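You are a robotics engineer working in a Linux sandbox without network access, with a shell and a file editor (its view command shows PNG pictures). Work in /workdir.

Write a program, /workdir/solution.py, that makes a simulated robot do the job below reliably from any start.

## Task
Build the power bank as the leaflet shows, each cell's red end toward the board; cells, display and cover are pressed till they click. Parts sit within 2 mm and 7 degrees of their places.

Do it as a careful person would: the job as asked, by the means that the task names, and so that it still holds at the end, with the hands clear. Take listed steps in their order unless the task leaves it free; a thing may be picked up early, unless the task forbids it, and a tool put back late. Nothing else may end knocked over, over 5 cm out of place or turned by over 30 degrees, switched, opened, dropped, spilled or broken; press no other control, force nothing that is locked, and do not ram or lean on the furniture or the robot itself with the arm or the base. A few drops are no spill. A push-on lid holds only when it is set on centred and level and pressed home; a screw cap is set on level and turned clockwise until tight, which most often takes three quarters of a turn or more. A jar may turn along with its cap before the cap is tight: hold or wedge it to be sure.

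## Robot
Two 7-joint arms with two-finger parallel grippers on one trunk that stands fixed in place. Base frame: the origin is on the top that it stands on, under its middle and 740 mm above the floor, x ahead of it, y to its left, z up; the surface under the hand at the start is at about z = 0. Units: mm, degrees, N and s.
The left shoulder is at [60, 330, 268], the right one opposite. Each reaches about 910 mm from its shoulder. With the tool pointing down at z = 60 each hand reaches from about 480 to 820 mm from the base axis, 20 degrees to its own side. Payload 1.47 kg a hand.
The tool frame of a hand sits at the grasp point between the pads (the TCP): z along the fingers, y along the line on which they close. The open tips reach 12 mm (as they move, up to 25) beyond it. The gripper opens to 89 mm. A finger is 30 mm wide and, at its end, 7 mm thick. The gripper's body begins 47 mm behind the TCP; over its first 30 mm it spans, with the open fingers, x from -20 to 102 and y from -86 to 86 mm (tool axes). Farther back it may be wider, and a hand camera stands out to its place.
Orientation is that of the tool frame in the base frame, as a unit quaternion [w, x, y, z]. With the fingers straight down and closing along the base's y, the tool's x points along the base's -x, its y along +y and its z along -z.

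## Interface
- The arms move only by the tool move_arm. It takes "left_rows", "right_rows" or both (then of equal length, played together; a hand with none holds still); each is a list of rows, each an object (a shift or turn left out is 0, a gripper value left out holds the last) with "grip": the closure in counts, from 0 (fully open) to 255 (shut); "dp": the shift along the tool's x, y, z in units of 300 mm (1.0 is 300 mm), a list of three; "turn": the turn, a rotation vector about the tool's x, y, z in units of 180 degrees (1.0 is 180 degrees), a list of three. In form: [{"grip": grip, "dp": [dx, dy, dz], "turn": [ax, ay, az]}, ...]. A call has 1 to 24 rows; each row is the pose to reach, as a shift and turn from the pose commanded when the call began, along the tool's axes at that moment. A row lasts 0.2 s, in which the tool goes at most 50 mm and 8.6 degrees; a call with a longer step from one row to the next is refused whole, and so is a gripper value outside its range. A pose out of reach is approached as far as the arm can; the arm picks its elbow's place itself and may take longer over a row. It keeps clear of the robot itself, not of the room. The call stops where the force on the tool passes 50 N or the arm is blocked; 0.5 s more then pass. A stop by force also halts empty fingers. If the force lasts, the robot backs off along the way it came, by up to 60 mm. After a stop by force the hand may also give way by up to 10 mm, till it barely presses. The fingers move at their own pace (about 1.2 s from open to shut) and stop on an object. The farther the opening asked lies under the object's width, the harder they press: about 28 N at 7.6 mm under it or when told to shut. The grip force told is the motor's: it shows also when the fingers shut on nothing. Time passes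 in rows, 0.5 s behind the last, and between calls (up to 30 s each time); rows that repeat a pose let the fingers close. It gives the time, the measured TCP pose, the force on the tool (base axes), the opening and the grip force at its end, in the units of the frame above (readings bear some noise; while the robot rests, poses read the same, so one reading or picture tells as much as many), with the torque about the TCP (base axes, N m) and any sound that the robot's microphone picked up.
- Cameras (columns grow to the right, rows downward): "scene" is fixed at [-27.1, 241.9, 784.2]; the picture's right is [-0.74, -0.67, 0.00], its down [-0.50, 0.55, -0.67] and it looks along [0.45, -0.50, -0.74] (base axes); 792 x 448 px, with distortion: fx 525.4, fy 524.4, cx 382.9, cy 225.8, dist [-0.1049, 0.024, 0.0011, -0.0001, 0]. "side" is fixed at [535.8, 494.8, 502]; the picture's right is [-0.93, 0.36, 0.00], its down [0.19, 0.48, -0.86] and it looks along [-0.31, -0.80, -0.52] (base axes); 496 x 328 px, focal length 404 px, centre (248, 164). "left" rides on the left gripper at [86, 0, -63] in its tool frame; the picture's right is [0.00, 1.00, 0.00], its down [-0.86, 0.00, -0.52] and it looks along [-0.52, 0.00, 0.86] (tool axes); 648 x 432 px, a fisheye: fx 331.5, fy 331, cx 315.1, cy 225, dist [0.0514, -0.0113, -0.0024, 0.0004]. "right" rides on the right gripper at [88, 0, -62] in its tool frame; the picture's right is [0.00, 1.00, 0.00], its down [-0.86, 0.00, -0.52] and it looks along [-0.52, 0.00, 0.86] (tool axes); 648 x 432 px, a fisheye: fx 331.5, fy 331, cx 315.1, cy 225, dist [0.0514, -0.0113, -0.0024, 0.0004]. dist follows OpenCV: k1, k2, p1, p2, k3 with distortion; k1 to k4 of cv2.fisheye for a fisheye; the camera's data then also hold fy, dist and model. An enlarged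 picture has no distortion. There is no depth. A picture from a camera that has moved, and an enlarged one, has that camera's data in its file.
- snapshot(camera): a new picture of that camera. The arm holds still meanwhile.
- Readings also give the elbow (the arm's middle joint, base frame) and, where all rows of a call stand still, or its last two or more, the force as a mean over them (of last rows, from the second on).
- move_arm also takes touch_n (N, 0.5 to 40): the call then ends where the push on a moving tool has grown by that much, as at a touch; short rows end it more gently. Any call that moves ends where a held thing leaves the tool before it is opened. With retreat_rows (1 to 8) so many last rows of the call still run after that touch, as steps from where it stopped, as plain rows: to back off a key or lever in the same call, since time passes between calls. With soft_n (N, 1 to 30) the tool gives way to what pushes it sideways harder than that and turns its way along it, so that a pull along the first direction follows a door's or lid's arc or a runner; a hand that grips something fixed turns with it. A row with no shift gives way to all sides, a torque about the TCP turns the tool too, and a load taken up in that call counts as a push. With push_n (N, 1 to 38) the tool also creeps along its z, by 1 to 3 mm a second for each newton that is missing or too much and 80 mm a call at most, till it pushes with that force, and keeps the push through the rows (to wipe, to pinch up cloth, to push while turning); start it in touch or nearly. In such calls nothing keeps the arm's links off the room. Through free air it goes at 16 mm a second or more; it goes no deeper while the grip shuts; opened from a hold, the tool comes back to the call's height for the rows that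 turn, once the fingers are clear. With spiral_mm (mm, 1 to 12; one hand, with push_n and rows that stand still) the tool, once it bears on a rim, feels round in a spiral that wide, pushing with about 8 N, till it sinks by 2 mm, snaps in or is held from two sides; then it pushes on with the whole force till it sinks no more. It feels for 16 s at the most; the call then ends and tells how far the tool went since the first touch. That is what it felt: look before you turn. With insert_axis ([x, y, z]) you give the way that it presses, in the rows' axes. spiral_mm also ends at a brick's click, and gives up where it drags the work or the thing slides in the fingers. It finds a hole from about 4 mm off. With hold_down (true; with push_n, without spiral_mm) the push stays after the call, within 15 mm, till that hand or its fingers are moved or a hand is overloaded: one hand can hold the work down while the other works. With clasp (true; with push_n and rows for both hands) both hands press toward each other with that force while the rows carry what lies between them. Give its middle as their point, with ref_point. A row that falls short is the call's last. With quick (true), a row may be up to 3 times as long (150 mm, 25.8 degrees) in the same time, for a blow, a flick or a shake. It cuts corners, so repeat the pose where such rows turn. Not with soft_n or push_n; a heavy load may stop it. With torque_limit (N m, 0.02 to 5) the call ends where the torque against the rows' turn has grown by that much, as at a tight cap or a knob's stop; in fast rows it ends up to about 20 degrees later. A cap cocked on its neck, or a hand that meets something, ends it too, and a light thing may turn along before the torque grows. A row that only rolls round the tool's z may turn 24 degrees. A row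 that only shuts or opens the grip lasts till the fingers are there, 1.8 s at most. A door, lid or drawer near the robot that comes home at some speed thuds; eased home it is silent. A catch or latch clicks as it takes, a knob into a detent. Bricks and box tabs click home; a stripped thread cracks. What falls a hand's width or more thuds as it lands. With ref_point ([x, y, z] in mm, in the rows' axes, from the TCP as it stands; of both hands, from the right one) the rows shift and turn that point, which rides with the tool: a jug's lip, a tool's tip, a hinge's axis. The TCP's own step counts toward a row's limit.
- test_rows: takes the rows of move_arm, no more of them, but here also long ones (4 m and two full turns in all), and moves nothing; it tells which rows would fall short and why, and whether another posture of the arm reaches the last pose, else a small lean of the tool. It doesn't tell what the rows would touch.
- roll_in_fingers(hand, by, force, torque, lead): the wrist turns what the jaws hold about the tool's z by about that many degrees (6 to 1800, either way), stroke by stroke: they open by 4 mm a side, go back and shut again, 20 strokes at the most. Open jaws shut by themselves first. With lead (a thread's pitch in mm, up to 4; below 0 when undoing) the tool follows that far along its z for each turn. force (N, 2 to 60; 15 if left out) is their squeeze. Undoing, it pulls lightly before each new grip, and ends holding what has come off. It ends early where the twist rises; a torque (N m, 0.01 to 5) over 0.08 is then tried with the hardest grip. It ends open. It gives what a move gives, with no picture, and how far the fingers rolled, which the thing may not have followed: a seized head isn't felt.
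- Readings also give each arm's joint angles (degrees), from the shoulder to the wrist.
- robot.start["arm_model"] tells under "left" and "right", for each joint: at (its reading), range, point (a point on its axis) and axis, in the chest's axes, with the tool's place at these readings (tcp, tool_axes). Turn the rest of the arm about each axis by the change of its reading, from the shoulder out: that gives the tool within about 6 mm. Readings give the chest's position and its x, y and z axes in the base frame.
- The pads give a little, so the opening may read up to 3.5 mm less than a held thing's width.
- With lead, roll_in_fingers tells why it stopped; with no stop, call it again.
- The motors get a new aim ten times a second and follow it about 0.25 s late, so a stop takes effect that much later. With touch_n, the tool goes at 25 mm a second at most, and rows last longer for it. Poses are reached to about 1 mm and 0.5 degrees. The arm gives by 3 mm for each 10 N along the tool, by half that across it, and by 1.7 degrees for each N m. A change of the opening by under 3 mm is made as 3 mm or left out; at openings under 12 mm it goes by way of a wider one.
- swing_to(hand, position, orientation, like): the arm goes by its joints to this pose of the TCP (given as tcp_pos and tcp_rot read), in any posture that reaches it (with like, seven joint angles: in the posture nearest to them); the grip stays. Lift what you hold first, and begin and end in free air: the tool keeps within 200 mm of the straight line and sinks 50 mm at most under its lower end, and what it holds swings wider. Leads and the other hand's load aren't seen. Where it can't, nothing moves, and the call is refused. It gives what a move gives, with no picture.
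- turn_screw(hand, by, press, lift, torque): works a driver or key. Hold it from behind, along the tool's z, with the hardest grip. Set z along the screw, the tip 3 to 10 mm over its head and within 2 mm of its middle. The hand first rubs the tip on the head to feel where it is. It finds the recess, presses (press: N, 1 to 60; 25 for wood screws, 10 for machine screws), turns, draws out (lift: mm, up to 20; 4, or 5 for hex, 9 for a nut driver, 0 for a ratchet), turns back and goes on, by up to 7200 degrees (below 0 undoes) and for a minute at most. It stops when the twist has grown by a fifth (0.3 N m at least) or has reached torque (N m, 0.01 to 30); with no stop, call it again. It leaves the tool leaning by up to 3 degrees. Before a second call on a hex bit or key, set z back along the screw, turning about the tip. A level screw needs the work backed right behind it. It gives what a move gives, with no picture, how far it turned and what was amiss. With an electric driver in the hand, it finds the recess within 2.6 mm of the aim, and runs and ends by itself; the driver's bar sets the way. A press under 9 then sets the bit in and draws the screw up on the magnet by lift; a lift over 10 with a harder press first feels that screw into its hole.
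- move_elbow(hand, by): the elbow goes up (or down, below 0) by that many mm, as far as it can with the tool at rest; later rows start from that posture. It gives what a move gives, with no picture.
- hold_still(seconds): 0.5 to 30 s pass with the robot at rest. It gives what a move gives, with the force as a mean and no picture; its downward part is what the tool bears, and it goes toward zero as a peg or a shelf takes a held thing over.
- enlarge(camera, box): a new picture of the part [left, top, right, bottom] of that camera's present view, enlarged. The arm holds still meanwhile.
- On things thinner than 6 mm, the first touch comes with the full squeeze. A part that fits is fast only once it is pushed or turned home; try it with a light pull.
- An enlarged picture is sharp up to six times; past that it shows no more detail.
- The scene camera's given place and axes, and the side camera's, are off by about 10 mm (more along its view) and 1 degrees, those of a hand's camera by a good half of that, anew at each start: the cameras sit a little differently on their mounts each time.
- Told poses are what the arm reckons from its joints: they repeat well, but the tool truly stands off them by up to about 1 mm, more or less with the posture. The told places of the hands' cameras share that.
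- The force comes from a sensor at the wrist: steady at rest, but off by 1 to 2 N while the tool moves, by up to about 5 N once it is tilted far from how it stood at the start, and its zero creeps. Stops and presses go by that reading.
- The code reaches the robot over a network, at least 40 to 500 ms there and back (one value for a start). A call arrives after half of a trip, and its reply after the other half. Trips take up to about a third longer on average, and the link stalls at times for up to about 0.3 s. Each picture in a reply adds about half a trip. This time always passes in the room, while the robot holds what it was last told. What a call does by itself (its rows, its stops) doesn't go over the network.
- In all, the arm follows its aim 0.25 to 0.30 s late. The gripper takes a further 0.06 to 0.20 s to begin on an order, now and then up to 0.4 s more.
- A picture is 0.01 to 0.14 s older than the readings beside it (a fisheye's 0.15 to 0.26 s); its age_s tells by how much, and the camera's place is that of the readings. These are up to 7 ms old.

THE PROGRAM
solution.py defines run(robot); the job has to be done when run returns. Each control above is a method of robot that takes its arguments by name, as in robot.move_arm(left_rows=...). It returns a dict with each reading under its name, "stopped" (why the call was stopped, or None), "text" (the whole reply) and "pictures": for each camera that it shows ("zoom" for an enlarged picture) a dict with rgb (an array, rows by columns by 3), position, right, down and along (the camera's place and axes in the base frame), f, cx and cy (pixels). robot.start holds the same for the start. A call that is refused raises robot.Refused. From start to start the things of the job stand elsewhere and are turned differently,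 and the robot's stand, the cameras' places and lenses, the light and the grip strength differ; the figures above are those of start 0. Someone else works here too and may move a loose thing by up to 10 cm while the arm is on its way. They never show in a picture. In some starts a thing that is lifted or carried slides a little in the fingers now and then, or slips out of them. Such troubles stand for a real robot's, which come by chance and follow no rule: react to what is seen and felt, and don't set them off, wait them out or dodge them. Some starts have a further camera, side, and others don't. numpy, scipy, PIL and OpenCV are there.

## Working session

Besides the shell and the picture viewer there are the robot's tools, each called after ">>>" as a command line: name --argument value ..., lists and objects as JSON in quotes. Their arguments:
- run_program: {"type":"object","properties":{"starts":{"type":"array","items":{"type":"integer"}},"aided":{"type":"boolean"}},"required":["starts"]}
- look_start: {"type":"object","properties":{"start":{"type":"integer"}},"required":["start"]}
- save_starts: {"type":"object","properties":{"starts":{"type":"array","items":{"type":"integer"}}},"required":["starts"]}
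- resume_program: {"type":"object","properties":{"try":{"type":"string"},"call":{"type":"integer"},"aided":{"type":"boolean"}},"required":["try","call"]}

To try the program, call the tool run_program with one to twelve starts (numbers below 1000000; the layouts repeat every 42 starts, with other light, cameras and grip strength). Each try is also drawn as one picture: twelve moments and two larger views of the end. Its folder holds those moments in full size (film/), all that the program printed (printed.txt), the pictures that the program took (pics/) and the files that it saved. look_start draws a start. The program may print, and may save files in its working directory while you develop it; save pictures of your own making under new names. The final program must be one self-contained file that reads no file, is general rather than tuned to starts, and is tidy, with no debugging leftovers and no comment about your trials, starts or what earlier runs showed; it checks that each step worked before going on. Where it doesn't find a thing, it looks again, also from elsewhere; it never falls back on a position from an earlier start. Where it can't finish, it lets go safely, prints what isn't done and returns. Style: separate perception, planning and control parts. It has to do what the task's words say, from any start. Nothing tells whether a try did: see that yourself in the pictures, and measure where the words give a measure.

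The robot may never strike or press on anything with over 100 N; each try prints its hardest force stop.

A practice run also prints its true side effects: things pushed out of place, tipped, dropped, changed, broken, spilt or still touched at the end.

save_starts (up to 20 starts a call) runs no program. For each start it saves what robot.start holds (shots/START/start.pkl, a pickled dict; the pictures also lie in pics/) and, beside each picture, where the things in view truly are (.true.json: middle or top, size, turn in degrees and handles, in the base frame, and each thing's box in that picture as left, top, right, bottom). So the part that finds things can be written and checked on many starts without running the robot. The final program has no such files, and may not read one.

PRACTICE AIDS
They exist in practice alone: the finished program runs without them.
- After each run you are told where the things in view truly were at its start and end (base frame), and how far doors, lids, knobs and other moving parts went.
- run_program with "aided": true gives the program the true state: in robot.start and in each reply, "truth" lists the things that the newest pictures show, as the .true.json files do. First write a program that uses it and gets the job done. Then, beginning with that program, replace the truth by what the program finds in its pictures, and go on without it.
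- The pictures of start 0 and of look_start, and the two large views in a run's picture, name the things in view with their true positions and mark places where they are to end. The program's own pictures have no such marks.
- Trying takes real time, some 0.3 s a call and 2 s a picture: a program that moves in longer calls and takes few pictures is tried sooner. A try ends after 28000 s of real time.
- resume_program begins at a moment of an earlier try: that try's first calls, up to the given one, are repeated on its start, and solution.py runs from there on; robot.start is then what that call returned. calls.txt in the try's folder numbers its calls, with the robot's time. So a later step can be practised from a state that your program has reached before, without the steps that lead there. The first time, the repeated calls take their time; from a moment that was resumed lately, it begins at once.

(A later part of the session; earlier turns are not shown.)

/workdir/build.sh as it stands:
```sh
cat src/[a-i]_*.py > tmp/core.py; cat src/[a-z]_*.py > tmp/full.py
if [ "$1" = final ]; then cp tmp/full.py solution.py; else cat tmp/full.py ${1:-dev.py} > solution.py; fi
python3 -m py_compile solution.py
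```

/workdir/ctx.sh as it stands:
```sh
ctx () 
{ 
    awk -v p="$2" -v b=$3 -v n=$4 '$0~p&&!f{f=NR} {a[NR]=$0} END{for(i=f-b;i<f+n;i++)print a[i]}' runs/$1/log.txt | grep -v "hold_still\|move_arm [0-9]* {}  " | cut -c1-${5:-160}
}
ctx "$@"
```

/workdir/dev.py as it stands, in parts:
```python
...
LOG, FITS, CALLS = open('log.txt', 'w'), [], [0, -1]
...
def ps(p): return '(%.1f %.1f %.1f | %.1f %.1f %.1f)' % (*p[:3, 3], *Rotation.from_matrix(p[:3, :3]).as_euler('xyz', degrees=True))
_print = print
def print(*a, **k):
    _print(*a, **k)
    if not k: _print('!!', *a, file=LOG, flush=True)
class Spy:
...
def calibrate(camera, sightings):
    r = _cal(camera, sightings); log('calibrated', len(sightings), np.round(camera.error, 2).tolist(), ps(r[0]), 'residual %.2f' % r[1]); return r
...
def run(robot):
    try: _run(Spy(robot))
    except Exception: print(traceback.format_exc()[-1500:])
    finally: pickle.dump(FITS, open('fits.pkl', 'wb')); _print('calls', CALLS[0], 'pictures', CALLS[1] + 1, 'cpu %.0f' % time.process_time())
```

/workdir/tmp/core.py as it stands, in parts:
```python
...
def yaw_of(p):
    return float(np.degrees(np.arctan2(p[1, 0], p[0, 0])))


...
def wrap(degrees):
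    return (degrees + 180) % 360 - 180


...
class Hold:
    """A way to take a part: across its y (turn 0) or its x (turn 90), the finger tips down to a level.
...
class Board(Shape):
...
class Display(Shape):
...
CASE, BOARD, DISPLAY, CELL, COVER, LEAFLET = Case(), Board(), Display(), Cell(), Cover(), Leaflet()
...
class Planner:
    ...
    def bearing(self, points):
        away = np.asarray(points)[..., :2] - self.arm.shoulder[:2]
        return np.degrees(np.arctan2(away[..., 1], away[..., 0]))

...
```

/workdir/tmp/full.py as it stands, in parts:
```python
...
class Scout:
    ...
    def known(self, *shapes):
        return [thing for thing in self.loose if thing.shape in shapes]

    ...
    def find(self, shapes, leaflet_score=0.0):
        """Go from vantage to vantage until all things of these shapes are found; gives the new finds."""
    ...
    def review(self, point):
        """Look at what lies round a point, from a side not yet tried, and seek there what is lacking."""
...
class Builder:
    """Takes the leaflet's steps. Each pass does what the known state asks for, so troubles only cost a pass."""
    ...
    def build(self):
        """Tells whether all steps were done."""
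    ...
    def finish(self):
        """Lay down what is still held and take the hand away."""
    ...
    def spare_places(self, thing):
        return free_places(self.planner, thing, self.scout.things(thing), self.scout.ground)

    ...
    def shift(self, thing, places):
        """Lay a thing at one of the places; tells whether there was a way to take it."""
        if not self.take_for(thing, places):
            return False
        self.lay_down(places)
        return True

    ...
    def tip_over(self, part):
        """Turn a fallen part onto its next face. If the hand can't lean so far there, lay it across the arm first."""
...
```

```bash
cd /workdir && cat > tmp/dev_y.py <<'EOF'

# ---- experiment: overturn the display and the board, then build
def tip(b, part):
    try: b.tip_over(part)
    except Trouble as t:
        print('EXP', t); return t.thing
def outward(b, o): return [p for p in b.spare_places(o) if abs(wrap(yaw_of(p) - b.planner.bearing(p[:3, 3]))) < 25]
def experiment(robot):
    global park
    b = Builder(robot); park(b.spare, b.spare_arm); s = b.scout
    s.find([CASE]); s.calibrate(); s.find(s.SHAPES, 0.45)
    FACE, M, P = Display.fallen
    d = s.known(DISPLAY)[0]
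    b.shift(d, outward(b, d))
    d = s.known(DISPLAY)[0]
    old = Display.holds, Display.tips, Display.drop
    Display.holds, Display.tips, Display.drop = FACE.holds, FACE.tips, 1.5
    t = tip(b, d)
    Display.holds, Display.tips, Display.drop = old
    s.review(t.middle)
    d = s.known(M, P)
    print('EXP found', [(type(x.shape).__name__, getattr(x.shape, 'side', 0), ps(x.pose)) for x in s.known(DISPLAY, FACE, M, P)])
    if d:
        d = d[0]; shape = d.shape; old = shape.tips; shape.tips = tuple(-a for a in old)
        t = tip(b, d); shape.tips = old
    o = s.known(BOARD)[0]
    s.review(t.middle)
    print('EXP found', [(type(x.shape).__name__, getattr(x.shape, 'side', 0), ps(x.pose)) for x in s.known(DISPLAY, FACE, M, P)])
    b.shift(o, outward(b, o))
    o = s.known(BOARD)[0]
    old = Board.holds, Board.tips, Board.drop
    Board.holds, Board.tips, Board.drop = (Hold(0, 36, (2.2,), (9.5, -9.5), pitch=60),), (103, -103), 4
    t = tip(b, o)
    Board.holds, Board.tips, Board.drop = old
    s.review(t.middle); s.reviews = []
    print('EXP found', [(type(x.shape).__name__, ps(x.pose)) for x in s.known(BOARD, *Board.fallen)])
    park = lambda *a: None
    print(b.build()); b.finish()
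def run(robot):
    try: experiment(Spy(robot))
    except Exception: print(traceback.format_exc()[-1500:])
    finally: pickle.dump(FITS, open('fits.pkl', 'wb')); _print('calls', CALLS[0], 'pictures', CALLS[1] + 1, 'cpu %.0f' % time.process_time())
EOF
cat dev.py tmp/dev_y.py > tmp/dev_t.py; sh build.sh tmp/dev_t.py && echo ok
```

```text
ok
```

>>> run_program --starts '[19,20,23]' --aided true

```text
start 19: the program ran to its end; ended at 131 s after 88 calls; force stops 0; side effects: none; picture: runs/034_start19/film.png
truly, at the start (base frame, mm): power bank case middle [269.0, -127.0, 10.0], turned -88.0 degrees; charger board middle [359.0, 72.0, 14.0], turned -92.0 degrees; purple cell middle [513.0, -358.0, 9.0], turned 96.0 degrees; purple cell middle [247.0, -387.0, 9.0], turned -41.0 degrees; purple cell middle [200.0, -282.0, 9.0], turned -106.0 degrees; purple cell middle [224.0, -159.0, 12.0], turned 91.0 degrees; charge display middle [433.0, 70.0, 14.0], turned -92.0 degrees; power bank cover middle [389.0, -114.0, 10.0], turned 92.0 degrees; power bank leaflet middle [647.0, -137.0, 133.0], turned -92.0 degrees; small parts mat middle [393.0, 71.0, 5.0], turned -92.0 degrees; black work mat middle [311.0, -125.0, 2.0], turned -88.0 degrees; cell mat middle [399.0, -323.0, 4.0], turned -90.0 degrees; scrap tray middle [399.0, 213.0, 11.0], turned -90.0 degrees
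truly, at the end (base frame, mm): power bank case middle [269.0, -127.0, 10.0], turned -88.0 degrees; charger board middle [359.0, 72.0, 14.0], turned -92.0 degrees; purple cell middle [513.0, -358.0, 9.0], turned 96.0 degrees; purple cell middle [247.0, -387.0, 9.0], turned -41.0 degrees; purple cell middle [200.0, -282.0, 9.0], turned -106.0 degrees; purple cell middle [224.0, -159.0, 12.0], turned 91.0 degrees; charge display middle [231.0, 15.0, 4.0], turned 78.0 degrees; power bank cover middle [389.0, -114.0, 10.0], turned 92.0 degrees; black work mat middle [311.0, -125.0, 2.0], turned -88.0 degrees; small parts mat middle [393.0, 71.0, 5.0], turned -92.0 degrees; scrap tray middle [399.0, 213.0, 11.0], turned -90.0 degrees; phone cover middle [369.0, 398.0, 29.0], turned -90.0 degrees; cell mat middle [399.0, -323.0, 4.0], turned -90.0 degrees; green parts mat middle [389.0, 590.0, 5.0], turned -90.0 degrees; orange phone leaflet middle [633.0, 398.0, 133.0], turned -90.0 degrees; power bank leaflet middle [647.0, -137.0, 133.0], turned -92.0 degrees
Traceback (most recent call last):
  File "solution.py", line 2286, in run
    try: experiment(Spy(robot))
         ~~~~~~~~~~^^^^^^^^^^^^
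  File "solution.py", line 2260, in experiment
    b.shift(d, outward(b, d))
    ~~~~~~~^^^^^^^^^^^^^^^^^^
  File "solution.py", line 2230, in g
    r = f(s, *a, **k); log('<', name, '%.1fs' % (time.process_time() - t), show(s, a, r)); return r
  File "solution.py", line 2045, in shift
    self.lay_down(places)
    ~~~~~~~~~~~~~^^^^^^^^
  File "solution.py", line 2230, in g
    r = f(s, *a, **k); log('<', name, '%.1fs' % (time.process_time() - t), show(s, a, r)); return r
  File "solution.py", line 2052, in lay_down
    thing = self.set_down(places)
  File "solution.py", line 2061, in set_down
    if not pilot.go_to_any(stops, scout.things()):
           ~~~~~~~~~~~~~~~^^^^^^^^^^^^^^^^^^^^^^^
  File "solution.py", line 1649, in go_to_any
    self.make(choices[found[1]][0])
    ~~~~~~~~~^^^^^^^^^^^^^^^^^^^^^^
  File "solution.py", line 1603, in make
    self.follow(path[:self.PIECE + 1])
    ~~~~~~~~~~~^^^^^^^^^^^^^^^^^^^^^^^
  File "solution.py", line 1626, in follow
    self.check_hold()
    ~~~~~~~~~~~~~~~^^
  File "solution.py", line 1696, in check_hold
    raise Trouble(f'the {lost.shape.name} slipped out of the fingers', lost)
<run_path>.Trouble: the display slipped out of the fingers

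calls 88 pictures 26 cpu 13

start 20: the program ran to its end; ended at 243 s after 163 calls; force stops 0; side effects: none; picture: runs/034_start20/film.png
truly, at the start (base frame, mm): power bank case middle [297.0, -104.0, 9.0], turned 176.0 degrees; charger board middle [274.0, 34.0, 14.0], turned -85.0 degrees; purple cell middle [286.0, -339.0, 11.0], turned 29.0 degrees; purple cell middle [210.0, -275.0, 9.0], turned 157.0 degrees; purple cell middle [318.0, -200.0, 12.0], turned -73.0 degrees; purple cell middle [501.0, -204.0, 9.0], turned 91.0 degrees; charge display middle [348.0, 40.0, 14.0], turned -85.0 degrees; power bank cover middle [448.0, -142.0, 10.0], turned -95.0 degrees; power bank leaflet middle [638.0, -121.0, 133.0], turned -89.0 degrees; black work mat middle [398.0, -137.0, 2.0], turned -95.0 degrees; cell mat middle [395.0, -320.0, 4.0], turned -92.0 degrees; small parts mat middle [308.0, 37.0, 5.0], turned -85.0 degrees; scrap tray middle [399.0, 213.0, 11.0], turned -90.0 degrees
truly, at the end (base frame, mm): power bank case middle [297.0, -104.0, 9.0], turned 176.0 degrees; charger board middle [160.0, -51.0, 4.0], turned 94.0 degrees; purple cell middle [286.0, -339.0, 11.0], turned 29.0 degrees; purple cell middle [210.0, -275.0, 9.0], turned 157.0 degrees; purple cell middle [318.0, -200.0, 12.0], turned -73.0 degrees; purple cell middle [501.0, -204.0, 9.0], turned 91.0 degrees; charge display middle [179.0, 17.0, 4.0], turned -86.0 degrees; power bank cover middle [448.0, -142.0, 10.0], turned -95.0 degrees; small parts mat middle [308.0, 37.0, 5.0], turned -85.0 degrees; black work mat middle [398.0, -137.0, 2.0], turned -95.0 degrees; scrap tray middle [399.0, 213.0, 11.0], turned -90.0 degrees; cell mat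 middle [395.0, -320.0, 4.0], turned -92.0 degrees; phone cover middle [369.0, 398.0, 29.0], turned -90.0 degrees; blue battery middle [429.0, 590.0, 14.0], turned -90.0 degrees; green parts mat middle [389.0, 590.0, 5.0], turned -90.0 degrees; orange phone leaflet middle [633.0, 398.0, 133.0], turned -90.0 degrees
EXP the display lay on a wrong face and was tipped over
EXP found [('DisplayOnSide', -1, '(180.6 8.9 0.0 | 0.0 -0.0 -86.5)')]
EXP the display lay on a wrong face and was tipped over
EXP found [('DisplayOnFace', 0, '(180.4 16.9 0.8 | 2.4 -3.1 -84.9)')]
Traceback (most recent call last):
  File "solution.py", line 2286, in run
    try: experiment(Spy(robot))
         ~~~~~~~~~~^^^^^^^^^^^^
  File "solution.py", line 2281, in experiment
    s.review(t.middle); s.reviews = []
             ^^^^^^^^
AttributeError: 'NoneType' object has no attribute 'middle'

calls 163 pictures 47 cpu 26

start 23: the program ran to its end; ended at 889 s after 579 calls; force stops 0; side effects: none; picture: runs/034_start23/film.png
truly, at the start (base frame, mm): power bank case middle [362.0, -138.0, 10.0], turned -90.0 degrees; charger board middle [288.0, 98.0, 14.0], turned -106.0 degrees; purple cell middle [182.0, -104.0, 9.0], turned -38.0 degrees; purple cell middle [255.0, -258.0, 9.0], turned 15.0 degrees; purple cell middle [264.0, -171.0, 9.0], turned -94.0 degrees; purple cell middle [436.0, -391.0, 11.0], turned -151.0 degrees; charge display middle [359.0, 78.0, 14.0], turned -106.0 degrees; power bank cover middle [454.0, -138.0, 10.0], turned -90.0 degrees; small parts mat middle [321.0, 88.0, 5.0], turned -106.0 degrees; cell mat middle [384.0, -332.0, 4.0], turned -97.0 degrees; scrap tray middle [399.0, 213.0, 11.0], turned -90.0 degrees; power bank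 leaflet middle [631.0, -91.0, 133.0], turned -93.0 degrees; black work mat middle [404.0, -138.0, 2.0], turned -90.0 degrees; phone cover middle [369.0, 398.0, 29.0], turned -90.0 degrees
truly, at the end (base frame, mm): power bank case middle [365.0, -136.0, 9.0], turned -91.0 degrees; charger board middle [366.0, -65.0, 14.0], turned -91.0 degrees; purple cell middle [353.0, -186.0, 14.0], turned -91.0 degrees; purple cell middle [377.0, -116.0, 14.0], turned -91.0 degrees; purple cell middle [354.0, -115.0, 14.0], turned -91.0 degrees; purple cell middle [375.0, -187.0, 14.0], turned -91.0 degrees; charge display middle [366.0, -70.0, 19.0], turned -91.0 degrees; power bank cover middle [365.0, -136.0, 20.0], turned -91.0 degrees; black work mat middle [404.0, -138.0, 2.0], turned -90.0 degrees; small parts mat middle [321.0, 89.0, 5.0], turned -106.0 degrees; power bank leaflet middle [631.0, -91.0, 133.0], turned -93.0 degrees; scrap tray middle [399.0, 213.0, 11.0], turned -90.0 degrees; cell mat middle [384.0, -332.0, 4.0], turned -97.0 degrees; phone cover middle [369.0, 398.0, 29.0], turned -90.0 degrees; blue battery middle [429.0, 590.0, 14.0], turned -90.0 degrees; green parts mat middle [389.0, 590.0, 5.0], turned -90.0 degrees
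EXP the display lay on a wrong face and was tipped over
EXP found [('DisplayOnSide', -1, '(322.1 14.2 0.0 | 0.0 -0.0 73.5)')]
EXP the display lay on a wrong face and was tipped over
EXP found [('DisplayOnFace', 0, '(319.4 3.7 -0.5 | -0.0 -0.0 79.7)')]
EXP the board slipped out of the fingers
EXP found []
board: there is no way to take the board
board: the board lies askew
display: the display lay on a wrong face and was tipped over
display: the display lay on a wrong face and was tipped over
cell: the cell slipped out of the fingers
True
calls 579 pictures 188 cpu 85
```

```bash
cd /workdir && bash ctx.sh 034_start23 "EXP the board slipped" 25 170 190
```

```text
  fit p41 refit board span 3 q 0.50 n 236 (259.7 10.6 -0.4 | 0.1 0.3 74.3) d [-0.6  0.2 -0.7 -0.  -0.   0. ]
  fit p41 refit board span 3 q 0.69 n 236 (259.9 11.3 -0.6 | -0.2 -2.3 74.5) d [ 0.2  0.1 -0.9 -0.3 -2.6  0.1]
  fit p41 refit board span 12 q 0.50 n 236 (259.7 10.6 -0.4 | 0.1 0.3 74.3) d [-0.6  0.2 -0.7 -0.  -0.   0. ]
  fit p41 refit board span 12 q 0.69 n 236 (259.9 11.3 -0.6 | -0.2 -2.3 74.5) d [ 0.2  0.1 -0.9 -0.3 -2.6  0.1]
  fit p41 refit board span 8 q 0.24 n 290 (257.6 3.1 -0.3 | -0.1 -0.3 -106.0) d [-7.4 -0.2 -0.6  0.   0.  -0.4]
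  fit p41 refit board span 8 q 0.25 n 290 (257.7 3.4 -0.3 | -0.0 0.6 -105.8) d [-7.7 -0.2 -0.6  0.1  0.9 -0.2]
  fit p42 refit display span 3 q 0.98 n 122 (319.5 1.5 -1.3 | -0.0 -0.0 79.7) d [-2.1 -0.4 -0.8 -0.   0.   0. ]
> plan board(260.6 13.8 0.5 | -0.2 -2.3 74.5)
< plan 0.4s cost 24 open 47.0 swing False (263.9 25.7 31.4 | 179.8 37.7 74.3)
  #167 move_arm 9 {'touch_n': 4.0}  [264.3  25.4  31.1] w 47.2 F [ 1.1 -1.3  0.4]   [ 91  40 -32 103  10  80 -20] 
  #168 move_arm 1 {} grip 178 [264.2  25.3  31.2] w 35.5 F [ 1.3 -1.4  0.4]    
  fit p43 refit_held board span 0 q 0.50 n 236 (259.9 11.7 21.7 | 0.0 -0.5 74.5) d [-2.2  0.8 -0.9  0.6  1.7 -0.2]
  fit p43 refit_held board span 2 q 0.58 n 236 (263.0 19.4 22.9 | 0.8 -6.0 71.3) d [ 6.1 -0.2 -0.1  1.1 -3.8 -3.3]
  fit p43 refit_held board span 2 q 0.64 n 236 (264.0 22.8 23.6 | -0.0 -6.9 74.0) d [ 9.6 -0.2  0.6  0.5 -4.7 -0.7]
  fit p43 refit_held board span 5 q 0.59 n 236 (263.7 25.8 24.3 | -0.5 -7.5 75.8) d [12.5  0.9  1.1  0.1 -5.4  1.1]
  fit p43 refit_held board span 5 q 0.57 n 236 (260.4 12.9 21.6 | 0.6 -2.7 71.8) d [  0.1   0.6  -1.1   1.3 -12.5  -2.7]
  fit p43 refit_held board span 5 q 0.42 n 236 (260.9 13.6 28.7 | -1.2 -14.8 77.7) d [ 0.7  0.3  5.9  0.1 -0.7  2.8]
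  fit p43 refit_held board span 5 q 0.55 n 236 (259.4 9.8 25.8 | 0.1 23.3 73.7) d [-3.5  0.8  1.7  0.9  0.5 -0.6]
  fit p43 refit_held board span 5 q 0.51 n 221 (260.6 15.5 26.3 | -1.4 -27.1 78.8) d [ 1.7  1.1  2.8  1.  -0.   3.5]
  fit p43 refit_held board span 10 q 0.59 n 236 (263.6 25.6 24.2 | -0.5 -7.5 75.9) d [12.3  0.9  1.1  0.1 -5.3  1.2]
!! EXP the board slipped out of the fingers
> review
  #173 move_arm 1 {} grip 0 [ 415.9 -176.4   66.2] w 88.8 F [ 0.4 -0.6  0. ]    
> sweep
  snapshot p44 (414.8 -154.9 110.4 | -180.0 0.2 94.8)
  fit p45 examine board span 8 q 0.21 n 104 (389.0 -137.7 -5.4 | 0.0 0.0 86.4) d [-9.7  0.3 -6.9  0.   0.   0.4]
  fit p45 examine board span 8 q 0.51 n 115 (387.9 -136.7 -3.2 | 20.5 6.0 78.5) d [-8.8  1.5 -4.7 20.8  4.6 -8.5]
  fit p45 examine board span 12 q 0.31 n 97 (377.4 -138.0 5.9 | -0.0 0.0 83.2) d [-10.9  11.9   4.4  -0.    0.   -2.8]
  fit p45 examine board span 12 q 0.42 n 96 (378.8 -136.5 8.7 | -14.2 -3.2 89.1) d [ -9.2  10.6   7.2 -14.2  -3.6   2.7]
  fit p46 examine board span 8 q 0.07 n 115 (387.8 -133.0 2.9 | 0.0 -0.0 39.0) d [-5.1 -0.5  1.4  0.  -0.   9. ]
  fit p46 examine board span 8 q 0.10 n 115 (387.7 -133.0 2.8 | 0.5 0.4 38.9) d [-5.3 -0.4  1.3  0.5  0.5  8.9]
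  fit p46 examine board span 12 q 0.07 n 115 (387.8 -133.0 2.9 | 0.0 -0.0 39.0) d [-5.1 -0.5  1.4  0.  -0.   9. ]
  fit p46 examine board span 12 q 0.10 n 115 (387.7 -133.0 2.8 | 0.5 0.4 38.9) d [-5.3 -0.4  1.3  0.5  0.5  8.9]
  fit p47 examine board span 8 q 0.15 n 95 (413.1 -136.0 1.7 | -0.0 -0.0 86.3) d [-5.3 -9.5  0.2 -0.  -0.   0.3]
  fit p47 examine board span 8 q 0.15 n 95 (413.1 -136.0 1.7 | -0.4 -0.0 86.5) d [-5.3 -9.5  0.2 -0.4 -0.   0.5]
  fit p47 examine board span 12 q 0.28 n 122 (411.5 -135.3 1.4 | -0.0 0.0 90.1) d [-4.8 -7.8 -0.1 -0.   0.   4.1]
  fit p47 examine board span 12 q 0.33 n 122 (412.3 -136.0 1.5 | -8.1 -0.1 90.2) d [-5.4 -8.7  0.  -8.1 -0.4  4.2]
  fit p48 examine board span 8 q 0.19 n 236 (358.7 -346.8 7.0 | -0.0 -0.0 83.2) d [-5.3 -0.   0.  -0.  -0.  -0.3]
  fit p48 examine board span 8 q 0.19 n 236 (358.7 -346.8 7.0 | -0.0 -0.0 83.2) d [-5.3 -0.   0.  -0.  -0.  -0.3]
  fit p48 examine board span 12 q 0.25 n 236 (368.0 -348.3 6.8 | 0.0 0.0 83.2) d [-5.8 -9.4 -0.2  0.   0.  -0.3]
  fit p48 examine board span 12 q 0.25 n 236 (368.0 -348.3 6.8 | 0.2 0.0 82.9) d [-5.8 -9.4 -0.2  0.2  0.  -0.6]
  fit p48 examine board span 8 q 0.09 n 290 (356.9 -362.7 1.0 | 0.0 0.0 -97.0) d [ 5.7  0.  -6.   0.   0.  -0.5]
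  fit p48 examine board span 8 q 0.10 n 257 (357.3 -359.3 2.7 | 0.3 1.7 -96.6) d [ 2.3  0.  -4.3  0.3  1.7 -0.1]
  fit p49 examine board span 8 q 0.29 n 203 (340.1 -344.9 6.8 | 0.0 0.0 83.1) d [-5.3 -1.4 -0.2  0.   0.  -0.4]
  fit p49 examine board span 8 q 0.29 n 203 (340.0 -344.9 6.8 | 0.5 0.1 82.2) d [-5.3 -1.3 -0.2  0.5  0.  -1.3]
  fit p49 examine board span 12 q 0.29 n 203 (340.1 -344.9 6.8 | 0.0 0.0 83.1) d [-5.3 -1.4 -0.2  0.   0.  -0.4]
  fit p49 examine board span 12 q 0.29 n 203 (340.0 -344.9 6.8 | 0.5 0.1 82.2) d [-5.3 -1.3 -0.2  0.5  0.  -1.3]
  fit p49 examine board span 8 q 0.20 n 257 (334.5 -360.1 1.0 | -0.0 0.0 -97.1) d [ 5.3 -2.5 -6.  -0.   0.  -0.6]
  fit p49 examine board span 8 q 0.21 n 257 (335.0 -359.2 1.4 | 0.5 1.2 -96.1) d [ 4.3 -2.1 -5.6  0.5  1.2  0.4]
  fit p50 examine board span 8 q 0.22 n 236 (382.8 -347.4 8.3 | 0.0 -0.0 83.2) d [-3.   0.4  1.3  0.  -0.   5.1]
  fit p50 examine board span 8 q 0.24 n 203 (381.7 -349.6 7.0 | 2.3 -0.3 79.1) d [-5.4  1.1 -0.   2.3 -0.3  1. ]
  fit p50 examine board span 12 q 0.22 n 236 (382.8 -348.0 7.9 | 0.0 -0.0 83.2) d [-3.6  0.4  0.9  0.  -0.   5.1]
  fit p50 examine board span 12 q 0.26 n 203 (380.1 -352.3 5.3 | 6.5 -1.6 71.2) d [-8.3  2.1 -1.7  6.4 -2.  -6.8]
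  fit p50 examine board span 8 q 0.04 n 290 (379.8 -351.5 8.5 | -0.0 0.0 -98.1) d [-8.  -2.5  1.5 -0.   0.   3.8]
  fit p50 examine board span 8 q 0.05 n 290 (379.8 -351.4 8.3 | -0.9 0.0 -97.9) d [-8.2 -2.5  1.3 -0.9  0.   4. ]
  fit p52 examine board span 8 q 0.22 n 104 (389.0 -137.7 -5.6 | 0.0 0.0 86.3) d [-9.8  0.3 -7.1  0.   0.   0.3]
  fit p52 examine board span 8 q 0.51 n 115 (387.9 -136.7 -3.3 | 20.4 5.9 78.5) d [-8.8  1.5 -4.8 20.8  4.5 -8.4]
  fit p52 examine board span 12 q 0.32 n 99 (377.4 -137.9 6.3 | 0.0 0.0 83.0) d [-10.7  11.8   4.8   0.    0.   -3. ]
  fit p52 examine board span 12 q 0.41 n 97 (378.8 -136.5 8.7 | -14.2 -3.3 89.0) d [ -9.2  10.6   7.2 -14.1  -3.7   2.6]
  fit p53 examine board span 8 q 0.18 n 107 (388.1 -150.3 1.2 | -0.0 -0.0 77.6) d [ 1.6  0.5 -0.3 -0.  -0.   7.6]
  fit p53 examine board span 8 q 0.22 n 109 (386.2 -147.5 0.7 | 19.6 -5.9 76.8) d [ 3.6  3.3 -0.8 19.9 -4.7  7.8]
  fit p53 examine board span 12 q 0.15 n 88 (373.8 -154.4 -0.3 | -0.0 -0.0 70.2) d [-7.1 12.5 -1.8 -0.  -0.   0.2]
  fit p53 examine board span 12 q 0.13 n 99 (375.3 -151.6 4.9 | -5.2 -3.4 73.1) d [-4.  12.1  3.4 -5.1 -3.5  3. ]
  fit p54 examine board span 8 q 0.07 n 113 (390.3 -133.3 4.0 | -0.0 0.0 -32.1) d [-0.5 -4.9  2.5 -0.   0.   9.9]
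  fit p54 examine board span 8 q 0.11 n 120 (390.4 -131.7 6.6 | 6.7 3.9 -30.8) d [-1.5 -3.7  5.1  6.3  4.5 10.9]
  fit p54 examine board span 12 q 0.10 n 109 (388.2 -133.4 0.1 | -0.0 0.0 -23.7) d [-2.1 -6.4 -1.4 -0.   0.  18.3]
  fit p54 examine board span 12 q 0.08 n 111 (388.0 -131.9 0.5 | -0.7 5.4 -23.4) d [-3.2 -5.5 -1.  -1.6  5.2 18.6]
  fit p55 examine board span 8 q 0.46 n 232 (392.1 -140.5 9.2 | 0.0 -0.0 84.1) d [ 2.  -3.5  2.2  0.  -0.  -4.8]
  fit p55 examine board span 8 q 0.49 n 232 (391.8 -140.4 10.4 | 3.7 7.8 85.0) d [ 2.1 -3.1  3.4  3.9  7.7 -4.1]
  fit p55 examine board span 12 q 0.46 n 232 (392.1 -140.5 9.2 | 0.0 -0.0 84.1) d [ 2.  -3.5  2.2  0.  -0.  -4.8]
  fit p55 examine board span 12 q 0.49 n 232 (391.8 -140.4 10.4 | 3.7 7.8 85.0) d [ 2.1 -3.1  3.4  3.9  7.7 -4.1]
  fit p55 examine board span 8 q 0.25 n 241 (388.8 -162.6 -3.9 | -0.0 -0.0 -97.2) d [  4.5   0.5 -10.9  -0.   -0.   -6.1]
  fit p55 examine board span 8 q 0.33 n 240 (388.0 -162.1 -3.8 | -4.8 1.6 -100.3) d [  3.9  -0.3 -10.8  -4.7   2.   -9.1]
  fit p56 examine board span 8 q 0.25 n 243 (388.9 -162.1 -2.8 | -0.0 -0.0 -97.0) d [ 7.1  0.4 -9.8 -0.  -0.  -3.1]
  fit p56 examine board span 8 q 0.30 n 240 (387.9 -161.8 -3.4 | -6.0 4.5 -99.9) d [  6.8  -0.6 -10.4  -5.7   4.8  -5.7]
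  fit p56 examine board span 12 q 0.25 n 243 (388.9 -162.1 -2.8 | -0.0 -0.0 -97.0) d [ 7.1  0.4 -9.8 -0.  -0.  -3.1]
  fit p56 examine board span 12 q 0.30 n 240 (387.9 -161.8 -3.4 | -6.0 4.5 -99.9) d [  6.8  -0.6 -10.4  -5.7   4.8  -5.7]
  fit p56 examine board span 8 q 0.46 n 231 (392.2 -140.5 9.1 | 0.0 -0.0 84.0) d [-1.  -2.2  2.1  0.  -0.  -2. ]
  fit p56 examine board span 8 q 0.48 n 232 (391.8 -140.4 10.5 | 2.2 8.0 85.5) d [-0.9 -1.8  3.5  2.2  8.  -0.7]
  fit p57 examine board span 8 q 0.21 n 236 (382.7 -350.7 6.4 | 0.0 -0.0 83.2) d [-5.5  2.  -0.6  0.  -0.  -0.3]
  fit p57 examine board span 8 q 0.25 n 203 (382.0 -349.8 6.9 | 1.8 -0.3 80.0) d [-4.7  2.8 -0.1  1.8 -0.3 -3.5]
  fit p57 examine board span 12 q 0.21 n 236 (382.7 -350.7 6.4 | 0.0 -0.0 83.2) d [-5.5  2.  -0.6  0.  -0.  -0.3]
  fit p57 examine board span 12 q 0.25 n 203 (382.0 -349.8 6.9 | 1.8 -0.3 80.0) d [-4.7  2.8 -0.1  1.8 -0.3 -3.5]
  fit p57 examine board span 8 q 0.08 n 290 (379.8 -353.9 8.0 | -0.0 0.0 -96.7) d [-6.7 -4.5  1.  -0.   0.  -0.2]
  fit p57 examine board span 8 q 0.08 n 290 (379.4 -353.5 8.2 | -1.1 0.1 -98.6) d [-7.  -4.9  1.2 -1.1  0.1 -2.1]
< sweep 4.8s leaflet 0.79 (629.4 -86.5 0.0 | 0.0 0.0 -92.7)
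  fit p58 refit case span 3 q 0.82 n 584 (361.7 -136.4 3.3 | -0.0 0.1 -89.8) d [-0.   0.2 -0.1 -0.   0.  -0. ]
  fit p58 refit case span 3 q 0.82 n 584 (361.7 -136.4 3.2 | -0.2 0.1 -89.8) d [-0.   0.2 -0.1 -0.2  0.1 -0. ]
  fit p59 refit cover span 3 q 1.00 n 358 (453.5 -136.1 3.4 | -0.0 -0.0 -89.8) d [-0.  -0.3 -0.  -0.  -0.  -0. ]
< review 5.4s 
!! EXP found []
  #193 swing_to 0 {}  [334.6 -49.9  99.9] w 88.8 F [ 0.4 -0.6  0.4]   [ 33  -3  12 143   1  39  -1] [ 31.  -3.  15. 143.   1.  39.  -1.]
> sweep
  snapshot p60 (301.1 -88.2 299.4 | 179.6 0.2 44.9)
  fit p61 examine board span 8 q 0.06 n 111 (387.6 -143.3 1.5 | 0.0 -0.0 10.3) d [ -3.    4.1   0.   -0.   -0.  -11.7]
  fit p61 examine board span 8 q 0.23 n 108 (387.8 -143.6 0.9 | 8.8 -11.8 -1.8) d [ -3.    3.7  -0.6   6.2 -13.5 -22.8]
  fit p61 examine board span 12 q 0.05 n 114 (393.9 -134.6 0.1 | 0.0 -0.0 28.7) d [ 6.   9.8 -1.4  0.  -0.   6.7]
  fit p61 examine board span 12 q 0.04 n 116 (393.5 -133.1 4.6 | 4.9 -1.0 27.8) d [ 6.2 11.4  3.1  5.  -0.8  5.8]
  fit p62 examine board span 8 q 0.14 n 110 (392.0 -147.9 1.2 | -0.0 0.0 89.8) d [ 4.1  0.8 -0.3 -0.   0.  11.8]
  fit p62 examine board span 8 q 0.14 n 110 (392.0 -147.9 1.2 | -0.0 0.2 89.7) d [ 4.   0.8 -0.3 -0.   0.1 11.7]
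  fit p62 examine board span 12 q 0.36 n 110 (392.7 -140.1 6.5 | 0.0 -0.0 79.9) d [11.7  1.7  5.   0.  -0.   1.9]
  fit p62 examine board span 12 q 0.50 n 120 (391.0 -140.5 5.4 | 11.2 3.8 79.3) d [11.1  3.4  3.9 11.2  3.9  0.9]
  fit p63 examine board span 8 q 0.14 n 122 (391.8 -142.1 14.7 | -0.0 -0.0 -87.3) d [-9.9 -2.2 13.2 -0.  -0.   2.7]
  fit p63 examine board span 8 q 0.15 n 110 (392.7 -147.2 1.5 | 2.4 0.1 -87.5) d [-4.8 -1.3 -0.   2.4  0.1  2.5]
  fit p63 examine board span 12 q 0.38 n 112 (392.7 -140.0 7.1 | -0.0 0.0 -100.1) d [-12.   -1.3   5.6  -0.    0.  -10.1]
  fit p63 examine board span 12 q 0.52 n 122 (390.8 -140.3 6.1 | -11.9 -4.4 -100.8) d [-11.7  -3.2   4.6 -12.2  -3.2 -11.2]
  fit p64 examine board span 8 q 0.25 n 235 (389.0 -156.4 7.9 | 0.0 0.0 -96.9) d [ 0.7 -1.3  0.9  0.   0.   2.4]
  fit p64 examine board span 8 q 0.28 n 253 (388.4 -155.1 10.4 | -2.6 3.0 -97.9) d [-0.5 -2.1  3.4 -2.6  3.   1.5]
  fit p64 examine board span 12 q 0.25 n 235 (389.0 -156.4 7.9 | 0.0 0.0 -96.9) d [ 0.7 -1.3  0.9  0.   0.   2.4]
  fit p64 examine board span 12 q 0.28 n 253 (388.4 -155.1 10.4 | -2.6 3.0 -97.9) d [-0.5 -2.1  3.4 -2.6  3.   1.5]
  fit p64 examine board span 8 q 0.58 n 183 (391.4 -140.9 6.3 | -0.0 0.0 81.3) d [-0.7  1.4 -0.7 -0.   0.   0.7]
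  fit p64 examine board span 8 q 0.56 n 199 (390.3 -139.8 11.5 | 1.7 7.0 82.0) d [0.3 2.7 4.5 1.6 7.  1.3]
< sweep 2.4s leaflet 0.79 (629.4 -86.5 0.0 | 0.0 0.0 -92.7)
  #203 swing_to 0 {}  [334.7 -49.9 100.4] w 88.8 F [ 0.5 -0.6 -0.1]   [ -6  -4  51 143   5  40  -4] [ -5.  -4.  50. 143.   5.  39.  -4.]
> sweep
  snapshot p65 (369.1 -185.9 319.9 | 179.8 -44.7 25.3)
  fit p66 examine board span 8 q 0.37 n 106 (391.6 -141.4 4.7 | 0.0 -0.0 -101.5) d [ -8.6  -0.4   3.2   0.   -0.  -11.5]
  fit p66 examine board span 8 q 0.38 n 105 (392.5 -141.0 4.5 | 8.9 4.8 -101.7) d [ -9.    0.5   3.    9.3   3.9 -12. ]
  fit p66 examine board span 12 q 0.33 n 107 (391.8 -140.1 2.1 | -0.0 0.0 -101.5) d [ -9.9  -0.2   0.6  -0.    0.  -11.5]
  fit p66 examine board span 12 q 0.52 n 122 (389.6 -141.9 18.9 | -17.7 -10.4 -101.3) d [ -8.1  -2.4  17.4 -18.7  -8.5 -12.8]
  fit p67 examine board span 8 q 0.27 n 111 (384.0 -141.4 -6.3 | -0.0 0.0 -18.3) d [-8.7  2.1 -7.8 -0.   0.  15.7]
  fit p67 examine board span 8 q 0.52 n 112 (387.7 -141.3 3.7 | 21.3 -26.1 -22.1) d [ -5.7   4.2   2.2  23.5 -23.5  16.4]
  fit p67 examine board span 12 q 0.27 n 111 (384.0 -141.4 -6.3 | -0.0 0.0 -18.3) d [-8.7  2.1 -7.8 -0.   0.  15.7]
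  fit p67 examine board span 12 q 0.52 n 112 (387.7 -141.3 3.7 | 21.3 -26.1 -22.1) d [ -5.7   4.2   2.2  23.5 -23.5  16.4]
  fit p68 examine board span 8 q 0.18 n 114 (390.6 -147.0 5.7 | -0.0 0.0 78.7) d [ 2.6  2.   4.2 -0.   0.   0.7]
  fit p68 examine board span 8 q 0.19 n 114 (390.7 -147.1 5.9 | -1.1 0.9 78.8) d [ 2.5  1.9  4.4 -1.1  0.9  0.8]
  fit p68 examine board span 12 q 0.34 n 107 (391.8 -140.1 2.4 | 0.0 -0.0 78.5) d [ 9.6  2.2  0.9  0.  -0.   0.5]
  fit p68 examine board span 12 q 0.63 n 122 (389.2 -142.6 25.6 | 20.9 10.3 78.6) d [ 6.7  4.3 24.1 20.8 10.3 -1.3]
  fit p69 examine board span 8 q 0.46 n 223 (390.0 -154.7 6.7 | 0.0 0.0 -107.1) d [ 1.9  3.4 -0.3  0.   0.   3. ]
  fit p69 examine board span 8 q 0.43 n 233 (389.2 -154.4 8.0 | -1.4 1.4 -107.0) d [ 1.9  2.6  1.  -1.5  1.4  3.1]
  fit p69 examine board span 12 q 0.46 n 223 (390.0 -154.7 6.7 | 0.0 0.0 -107.1) d [ 1.9  3.4 -0.3  0.   0.   3. ]
  fit p69 examine board span 12 q 0.43 n 233 (389.2 -154.4 8.0 | -1.4 1.4 -107.0) d [ 1.9  2.6  1.  -1.5  1.4  3.1]
  fit p69 examine board span 8 q 0.49 n 232 (394.6 -138.2 -7.5 | 0.0 -0.0 72.5) d [ -0.6  -2.1 -14.5   0.   -0.    2.6]
  fit p69 examine board span 8 q 0.52 n 198 (394.3 -138.0 -8.1 | 2.5 -0.4 72.7) d [ -0.5  -1.7 -15.1   2.5  -0.3   2.8]
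  fit p70 examine board span 8 q 0.25 n 142 (479.0 -47.5 7.0 | -0.0 0.0 0.3) d [-0.1 -4.7 -0.  -0.   0.   2.9]
  fit p70 examine board span 8 q 0.25 n 142 (479.0 -47.5 7.0 | -0.0 0.0 0.3) d [-0.1 -4.7 -0.  -0.   0.   2.9]
  fit p70 examine board span 12 q 0.63 n 102 (479.0 -57.4 7.0 | 0.0 -0.0 0.2) d [  0.4 -14.5   0.    0.   -0.    2.8]
  fit p70 examine board span 12 q 0.65 n 102 (479.2 -57.1 7.2 | 2.3 -3.0 0.8) d [  0.5 -14.2   0.2   2.4  -3.    3.4]
  fit p70 examine board span 8 q 0.00 n 121 (461.5 -43.4 7.0 | 0.0 0.0 175.2) d [ 2.   1.4  0.   0.   0.  -2.3]
  fit p70 examine board span 8 q 0.00 n 121 (461.5 -43.4 7.0 | 0.0 0.0 175.2) d [ 2.   1.4  0.   0.   0.  -2.3]
< sweep 2.4s leaflet 0.79 (629.4 -86.5 0.0 | 0.0 0.0 -92.7)
> review
  fit p71 refit cover span 3 q 0.99 n 266 (454.1 -136.0 3.8 | -0.0 -0.0 -89.7) d [-0.1  0.6  0.4 -0.   0.   0.1]
  fit p72 refit board span 3 q 0.22 n 99 (479.1 -58.2 7.0 | 0.0 -0.0 0.3) d [ 0.1 -0.9  0.   0.   0.   0.1]
  fit p72 refit board span 3 q 0.20 n 83 (475.8 -61.8 -1.1 | -0.3 0.1 0.4) d [-3.2 -4.4 -8.2 -0.3  0.1  0.1]
  fit p72 refit board span 12 q 0.37 n 137 (484.0 -63.3 7.2 | 0.0 -0.0 0.6) d [ 5.  -6.   0.2  0.  -0.   0.4]
  fit p72 refit board span 12 q 0.33 n 139 (484.1 -63.3 7.2 | 0.0 -0.0 1.0) d [ 5.  -6.   0.2  0.  -0.   0.8]
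  fit p72 refit board span 8 q 0.00 n 109 (461.8 -48.0 7.0 | -0.0 0.0 -170.8) d [ 1.5 -9.5 -0.   0.  -0.   9. ]
  fit p72 refit board span 8 q 0.00 n 109 (461.8 -48.0 7.0 | -0.0 0.0 -170.8) d [ 1.5 -9.5 -0.   0.  -0.   9. ]
> sweep
  snapshot p73 (489.0 -51.1 109.7 | -179.7 0.0 32.9)
  fit p74 examine board span 8 q 0.26 n 82 (381.7 -140.9 -1.2 | 0.0 -0.0 -85.5) d [10.9 -8.3 -2.7  0.  -0.   4.5]
  fit p74 examine board span 8 q 0.27 n 91 (383.7 -139.0 0.8 | -0.1 -7.9 -85.5) d [ 9.  -6.3 -0.7  0.2 -7.9  4.5]
  fit p74 examine board span 12 q 0.26 n 85 (382.0 -140.7 -0.9 | -0.0 -0.0 -85.5) d [10.7 -8.  -2.4 -0.  -0.   4.5]
  fit p74 examine board span 12 q 0.25 n 91 (383.9 -138.9 1.0 | 0.2 -3.9 -85.3) d [ 8.9 -6.1 -0.5  0.3 -3.9  4.7]
  fit p75 examine board span 8 q 0.19 n 97 (405.5 -137.0 1.3 | 0.0 -0.0 94.5) d [-6.8 -4.  -0.2  0.   0.   8.5]
  fit p75 examine board span 8 q 0.19 n 96 (405.5 -137.0 1.3 | 0.7 -0.0 94.0) d [-6.8 -4.  -0.2  0.7  0.   8. ]
  fit p75 examine board span 12 q 0.19 n 97 (405.5 -137.0 1.3 | 0.0 -0.0 94.5) d [-6.8 -4.  -0.2  0.   0.   8.5]
  fit p75 examine board span 12 q 0.19 n 96 (405.5 -137.0 1.3 | 0.7 -0.0 94.0) d [-6.8 -4.  -0.2  0.7  0.   8. ]
  fit p76 examine board span 8 q 0.30 n 88 (398.2 -120.4 1.4 | -0.0 0.0 -87.5) d [-8.9 -8.6 -0.1 -0.   0.  -5.5]
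  fit p76 examine board span 8 q 0.30 n 88 (398.2 -120.4 1.4 | -0.1 0.0 -87.6) d [-8.9 -8.6 -0.1 -0.1  0.  -5.6]
  fit p76 examine board span 12 q 0.30 n 88 (398.0 -120.1 1.8 | -0.0 -0.0 -87.5) d [-9.2 -8.8  0.3 -0.   0.  -5.5]
  fit p76 examine board span 12 q 0.30 n 88 (398.0 -120.1 1.8 | -0.5 -0.0 -87.8) d [-9.2 -8.8  0.3 -0.5  0.  -5.8]
  fit p77 examine board span 8 q 0.53 n 193 (327.8 -121.5 2.3 | 0.0 -0.0 0.4) d [-12.9  -8.8  -4.7   0.   -0.   -2.5]
  fit p77 examine board span 8 q 0.52 n 203 (336.3 -116.7 8.1 | 0.6 -3.6 -0.5) d [-4.2 -4.4  1.1  0.5 -3.6 -3.3]
  fit p77 examine board span 12 q 0.53 n 193 (327.8 -121.5 2.3 | 0.0 -0.0 0.4) d [-12.9  -8.8  -4.7   0.   -0.   -2.5]
  fit p77 examine board span 12 q 0.52 n 203 (336.3 -116.7 8.1 | 0.6 -3.6 -0.5) d [-4.2 -4.4  1.1  0.5 -3.6 -3.3]
  fit p77 examine board span 8 q 0.22 n 257 (336.4 -109.4 9.2 | 0.0 -0.0 -179.6) d [-12.   -2.9   2.2   0.   -0.   -2.5]
  fit p77 examine board span 8 q 0.23 n 257 (334.1 -110.7 7.4 | 0.5 -0.1 -179.0) d [-9.6 -1.7  0.4  0.5 -0.1 -1.9]
  fit p78 examine board span 8 q 0.53 n 193 (327.6 -192.2 1.8 | 0.0 -0.0 0.4) d [-12.9  -5.5  -5.2   0.   -0.   -2.4]
  fit p78 examine board span 8 q 0.51 n 203 (335.3 -185.1 7.0 | 0.3 -3.3 0.0) d [-5.   1.3  0.   0.2 -3.3 -2.8]
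  fit p78 examine board span 12 q 0.53 n 193 (327.6 -198.7 1.7 | 0.0 -0.0 0.4) d [-13.2 -11.9  -5.3   0.   -0.   -2.4]
  fit p78 examine board span 12 q 0.53 n 197 (331.9 -195.4 4.7 | 0.2 -1.9 0.1) d [-8.8 -8.9 -2.3  0.2 -1.9 -2.7]
  fit p78 examine board span 8 q 0.23 n 257 (337.2 -183.6 9.4 | 0.0 -0.0 -179.6) d [-12.8  -2.6   2.4   0.   -0.   -2.5]
  fit p78 examine board span 8 q 0.24 n 257 (334.3 -186.1 7.0 | -0.4 0.6 179.9) d [-9.8 -0.3  0.  -0.4  0.6 -3. ]
  fit p79 examine board span 8 q 0.45 n 172 (327.6 -170.4 1.8 | 0.0 -0.0 0.4) d [-12.8  -1.7  -5.2   0.   -0.   -2.4]
  fit p79 examine board span 8 q 0.44 n 177 (331.9 -167.5 4.8 | 0.3 -1.9 -0.0) d [-8.3  1.1 -2.2  0.2 -1.9 -2.8]
  fit p79 examine board span 12 q 0.45 n 170 (327.6 -169.5 1.8 | 0.0 -0.0 0.4) d [-12.7  -0.7  -5.2   0.   -0.   -2.4]
```

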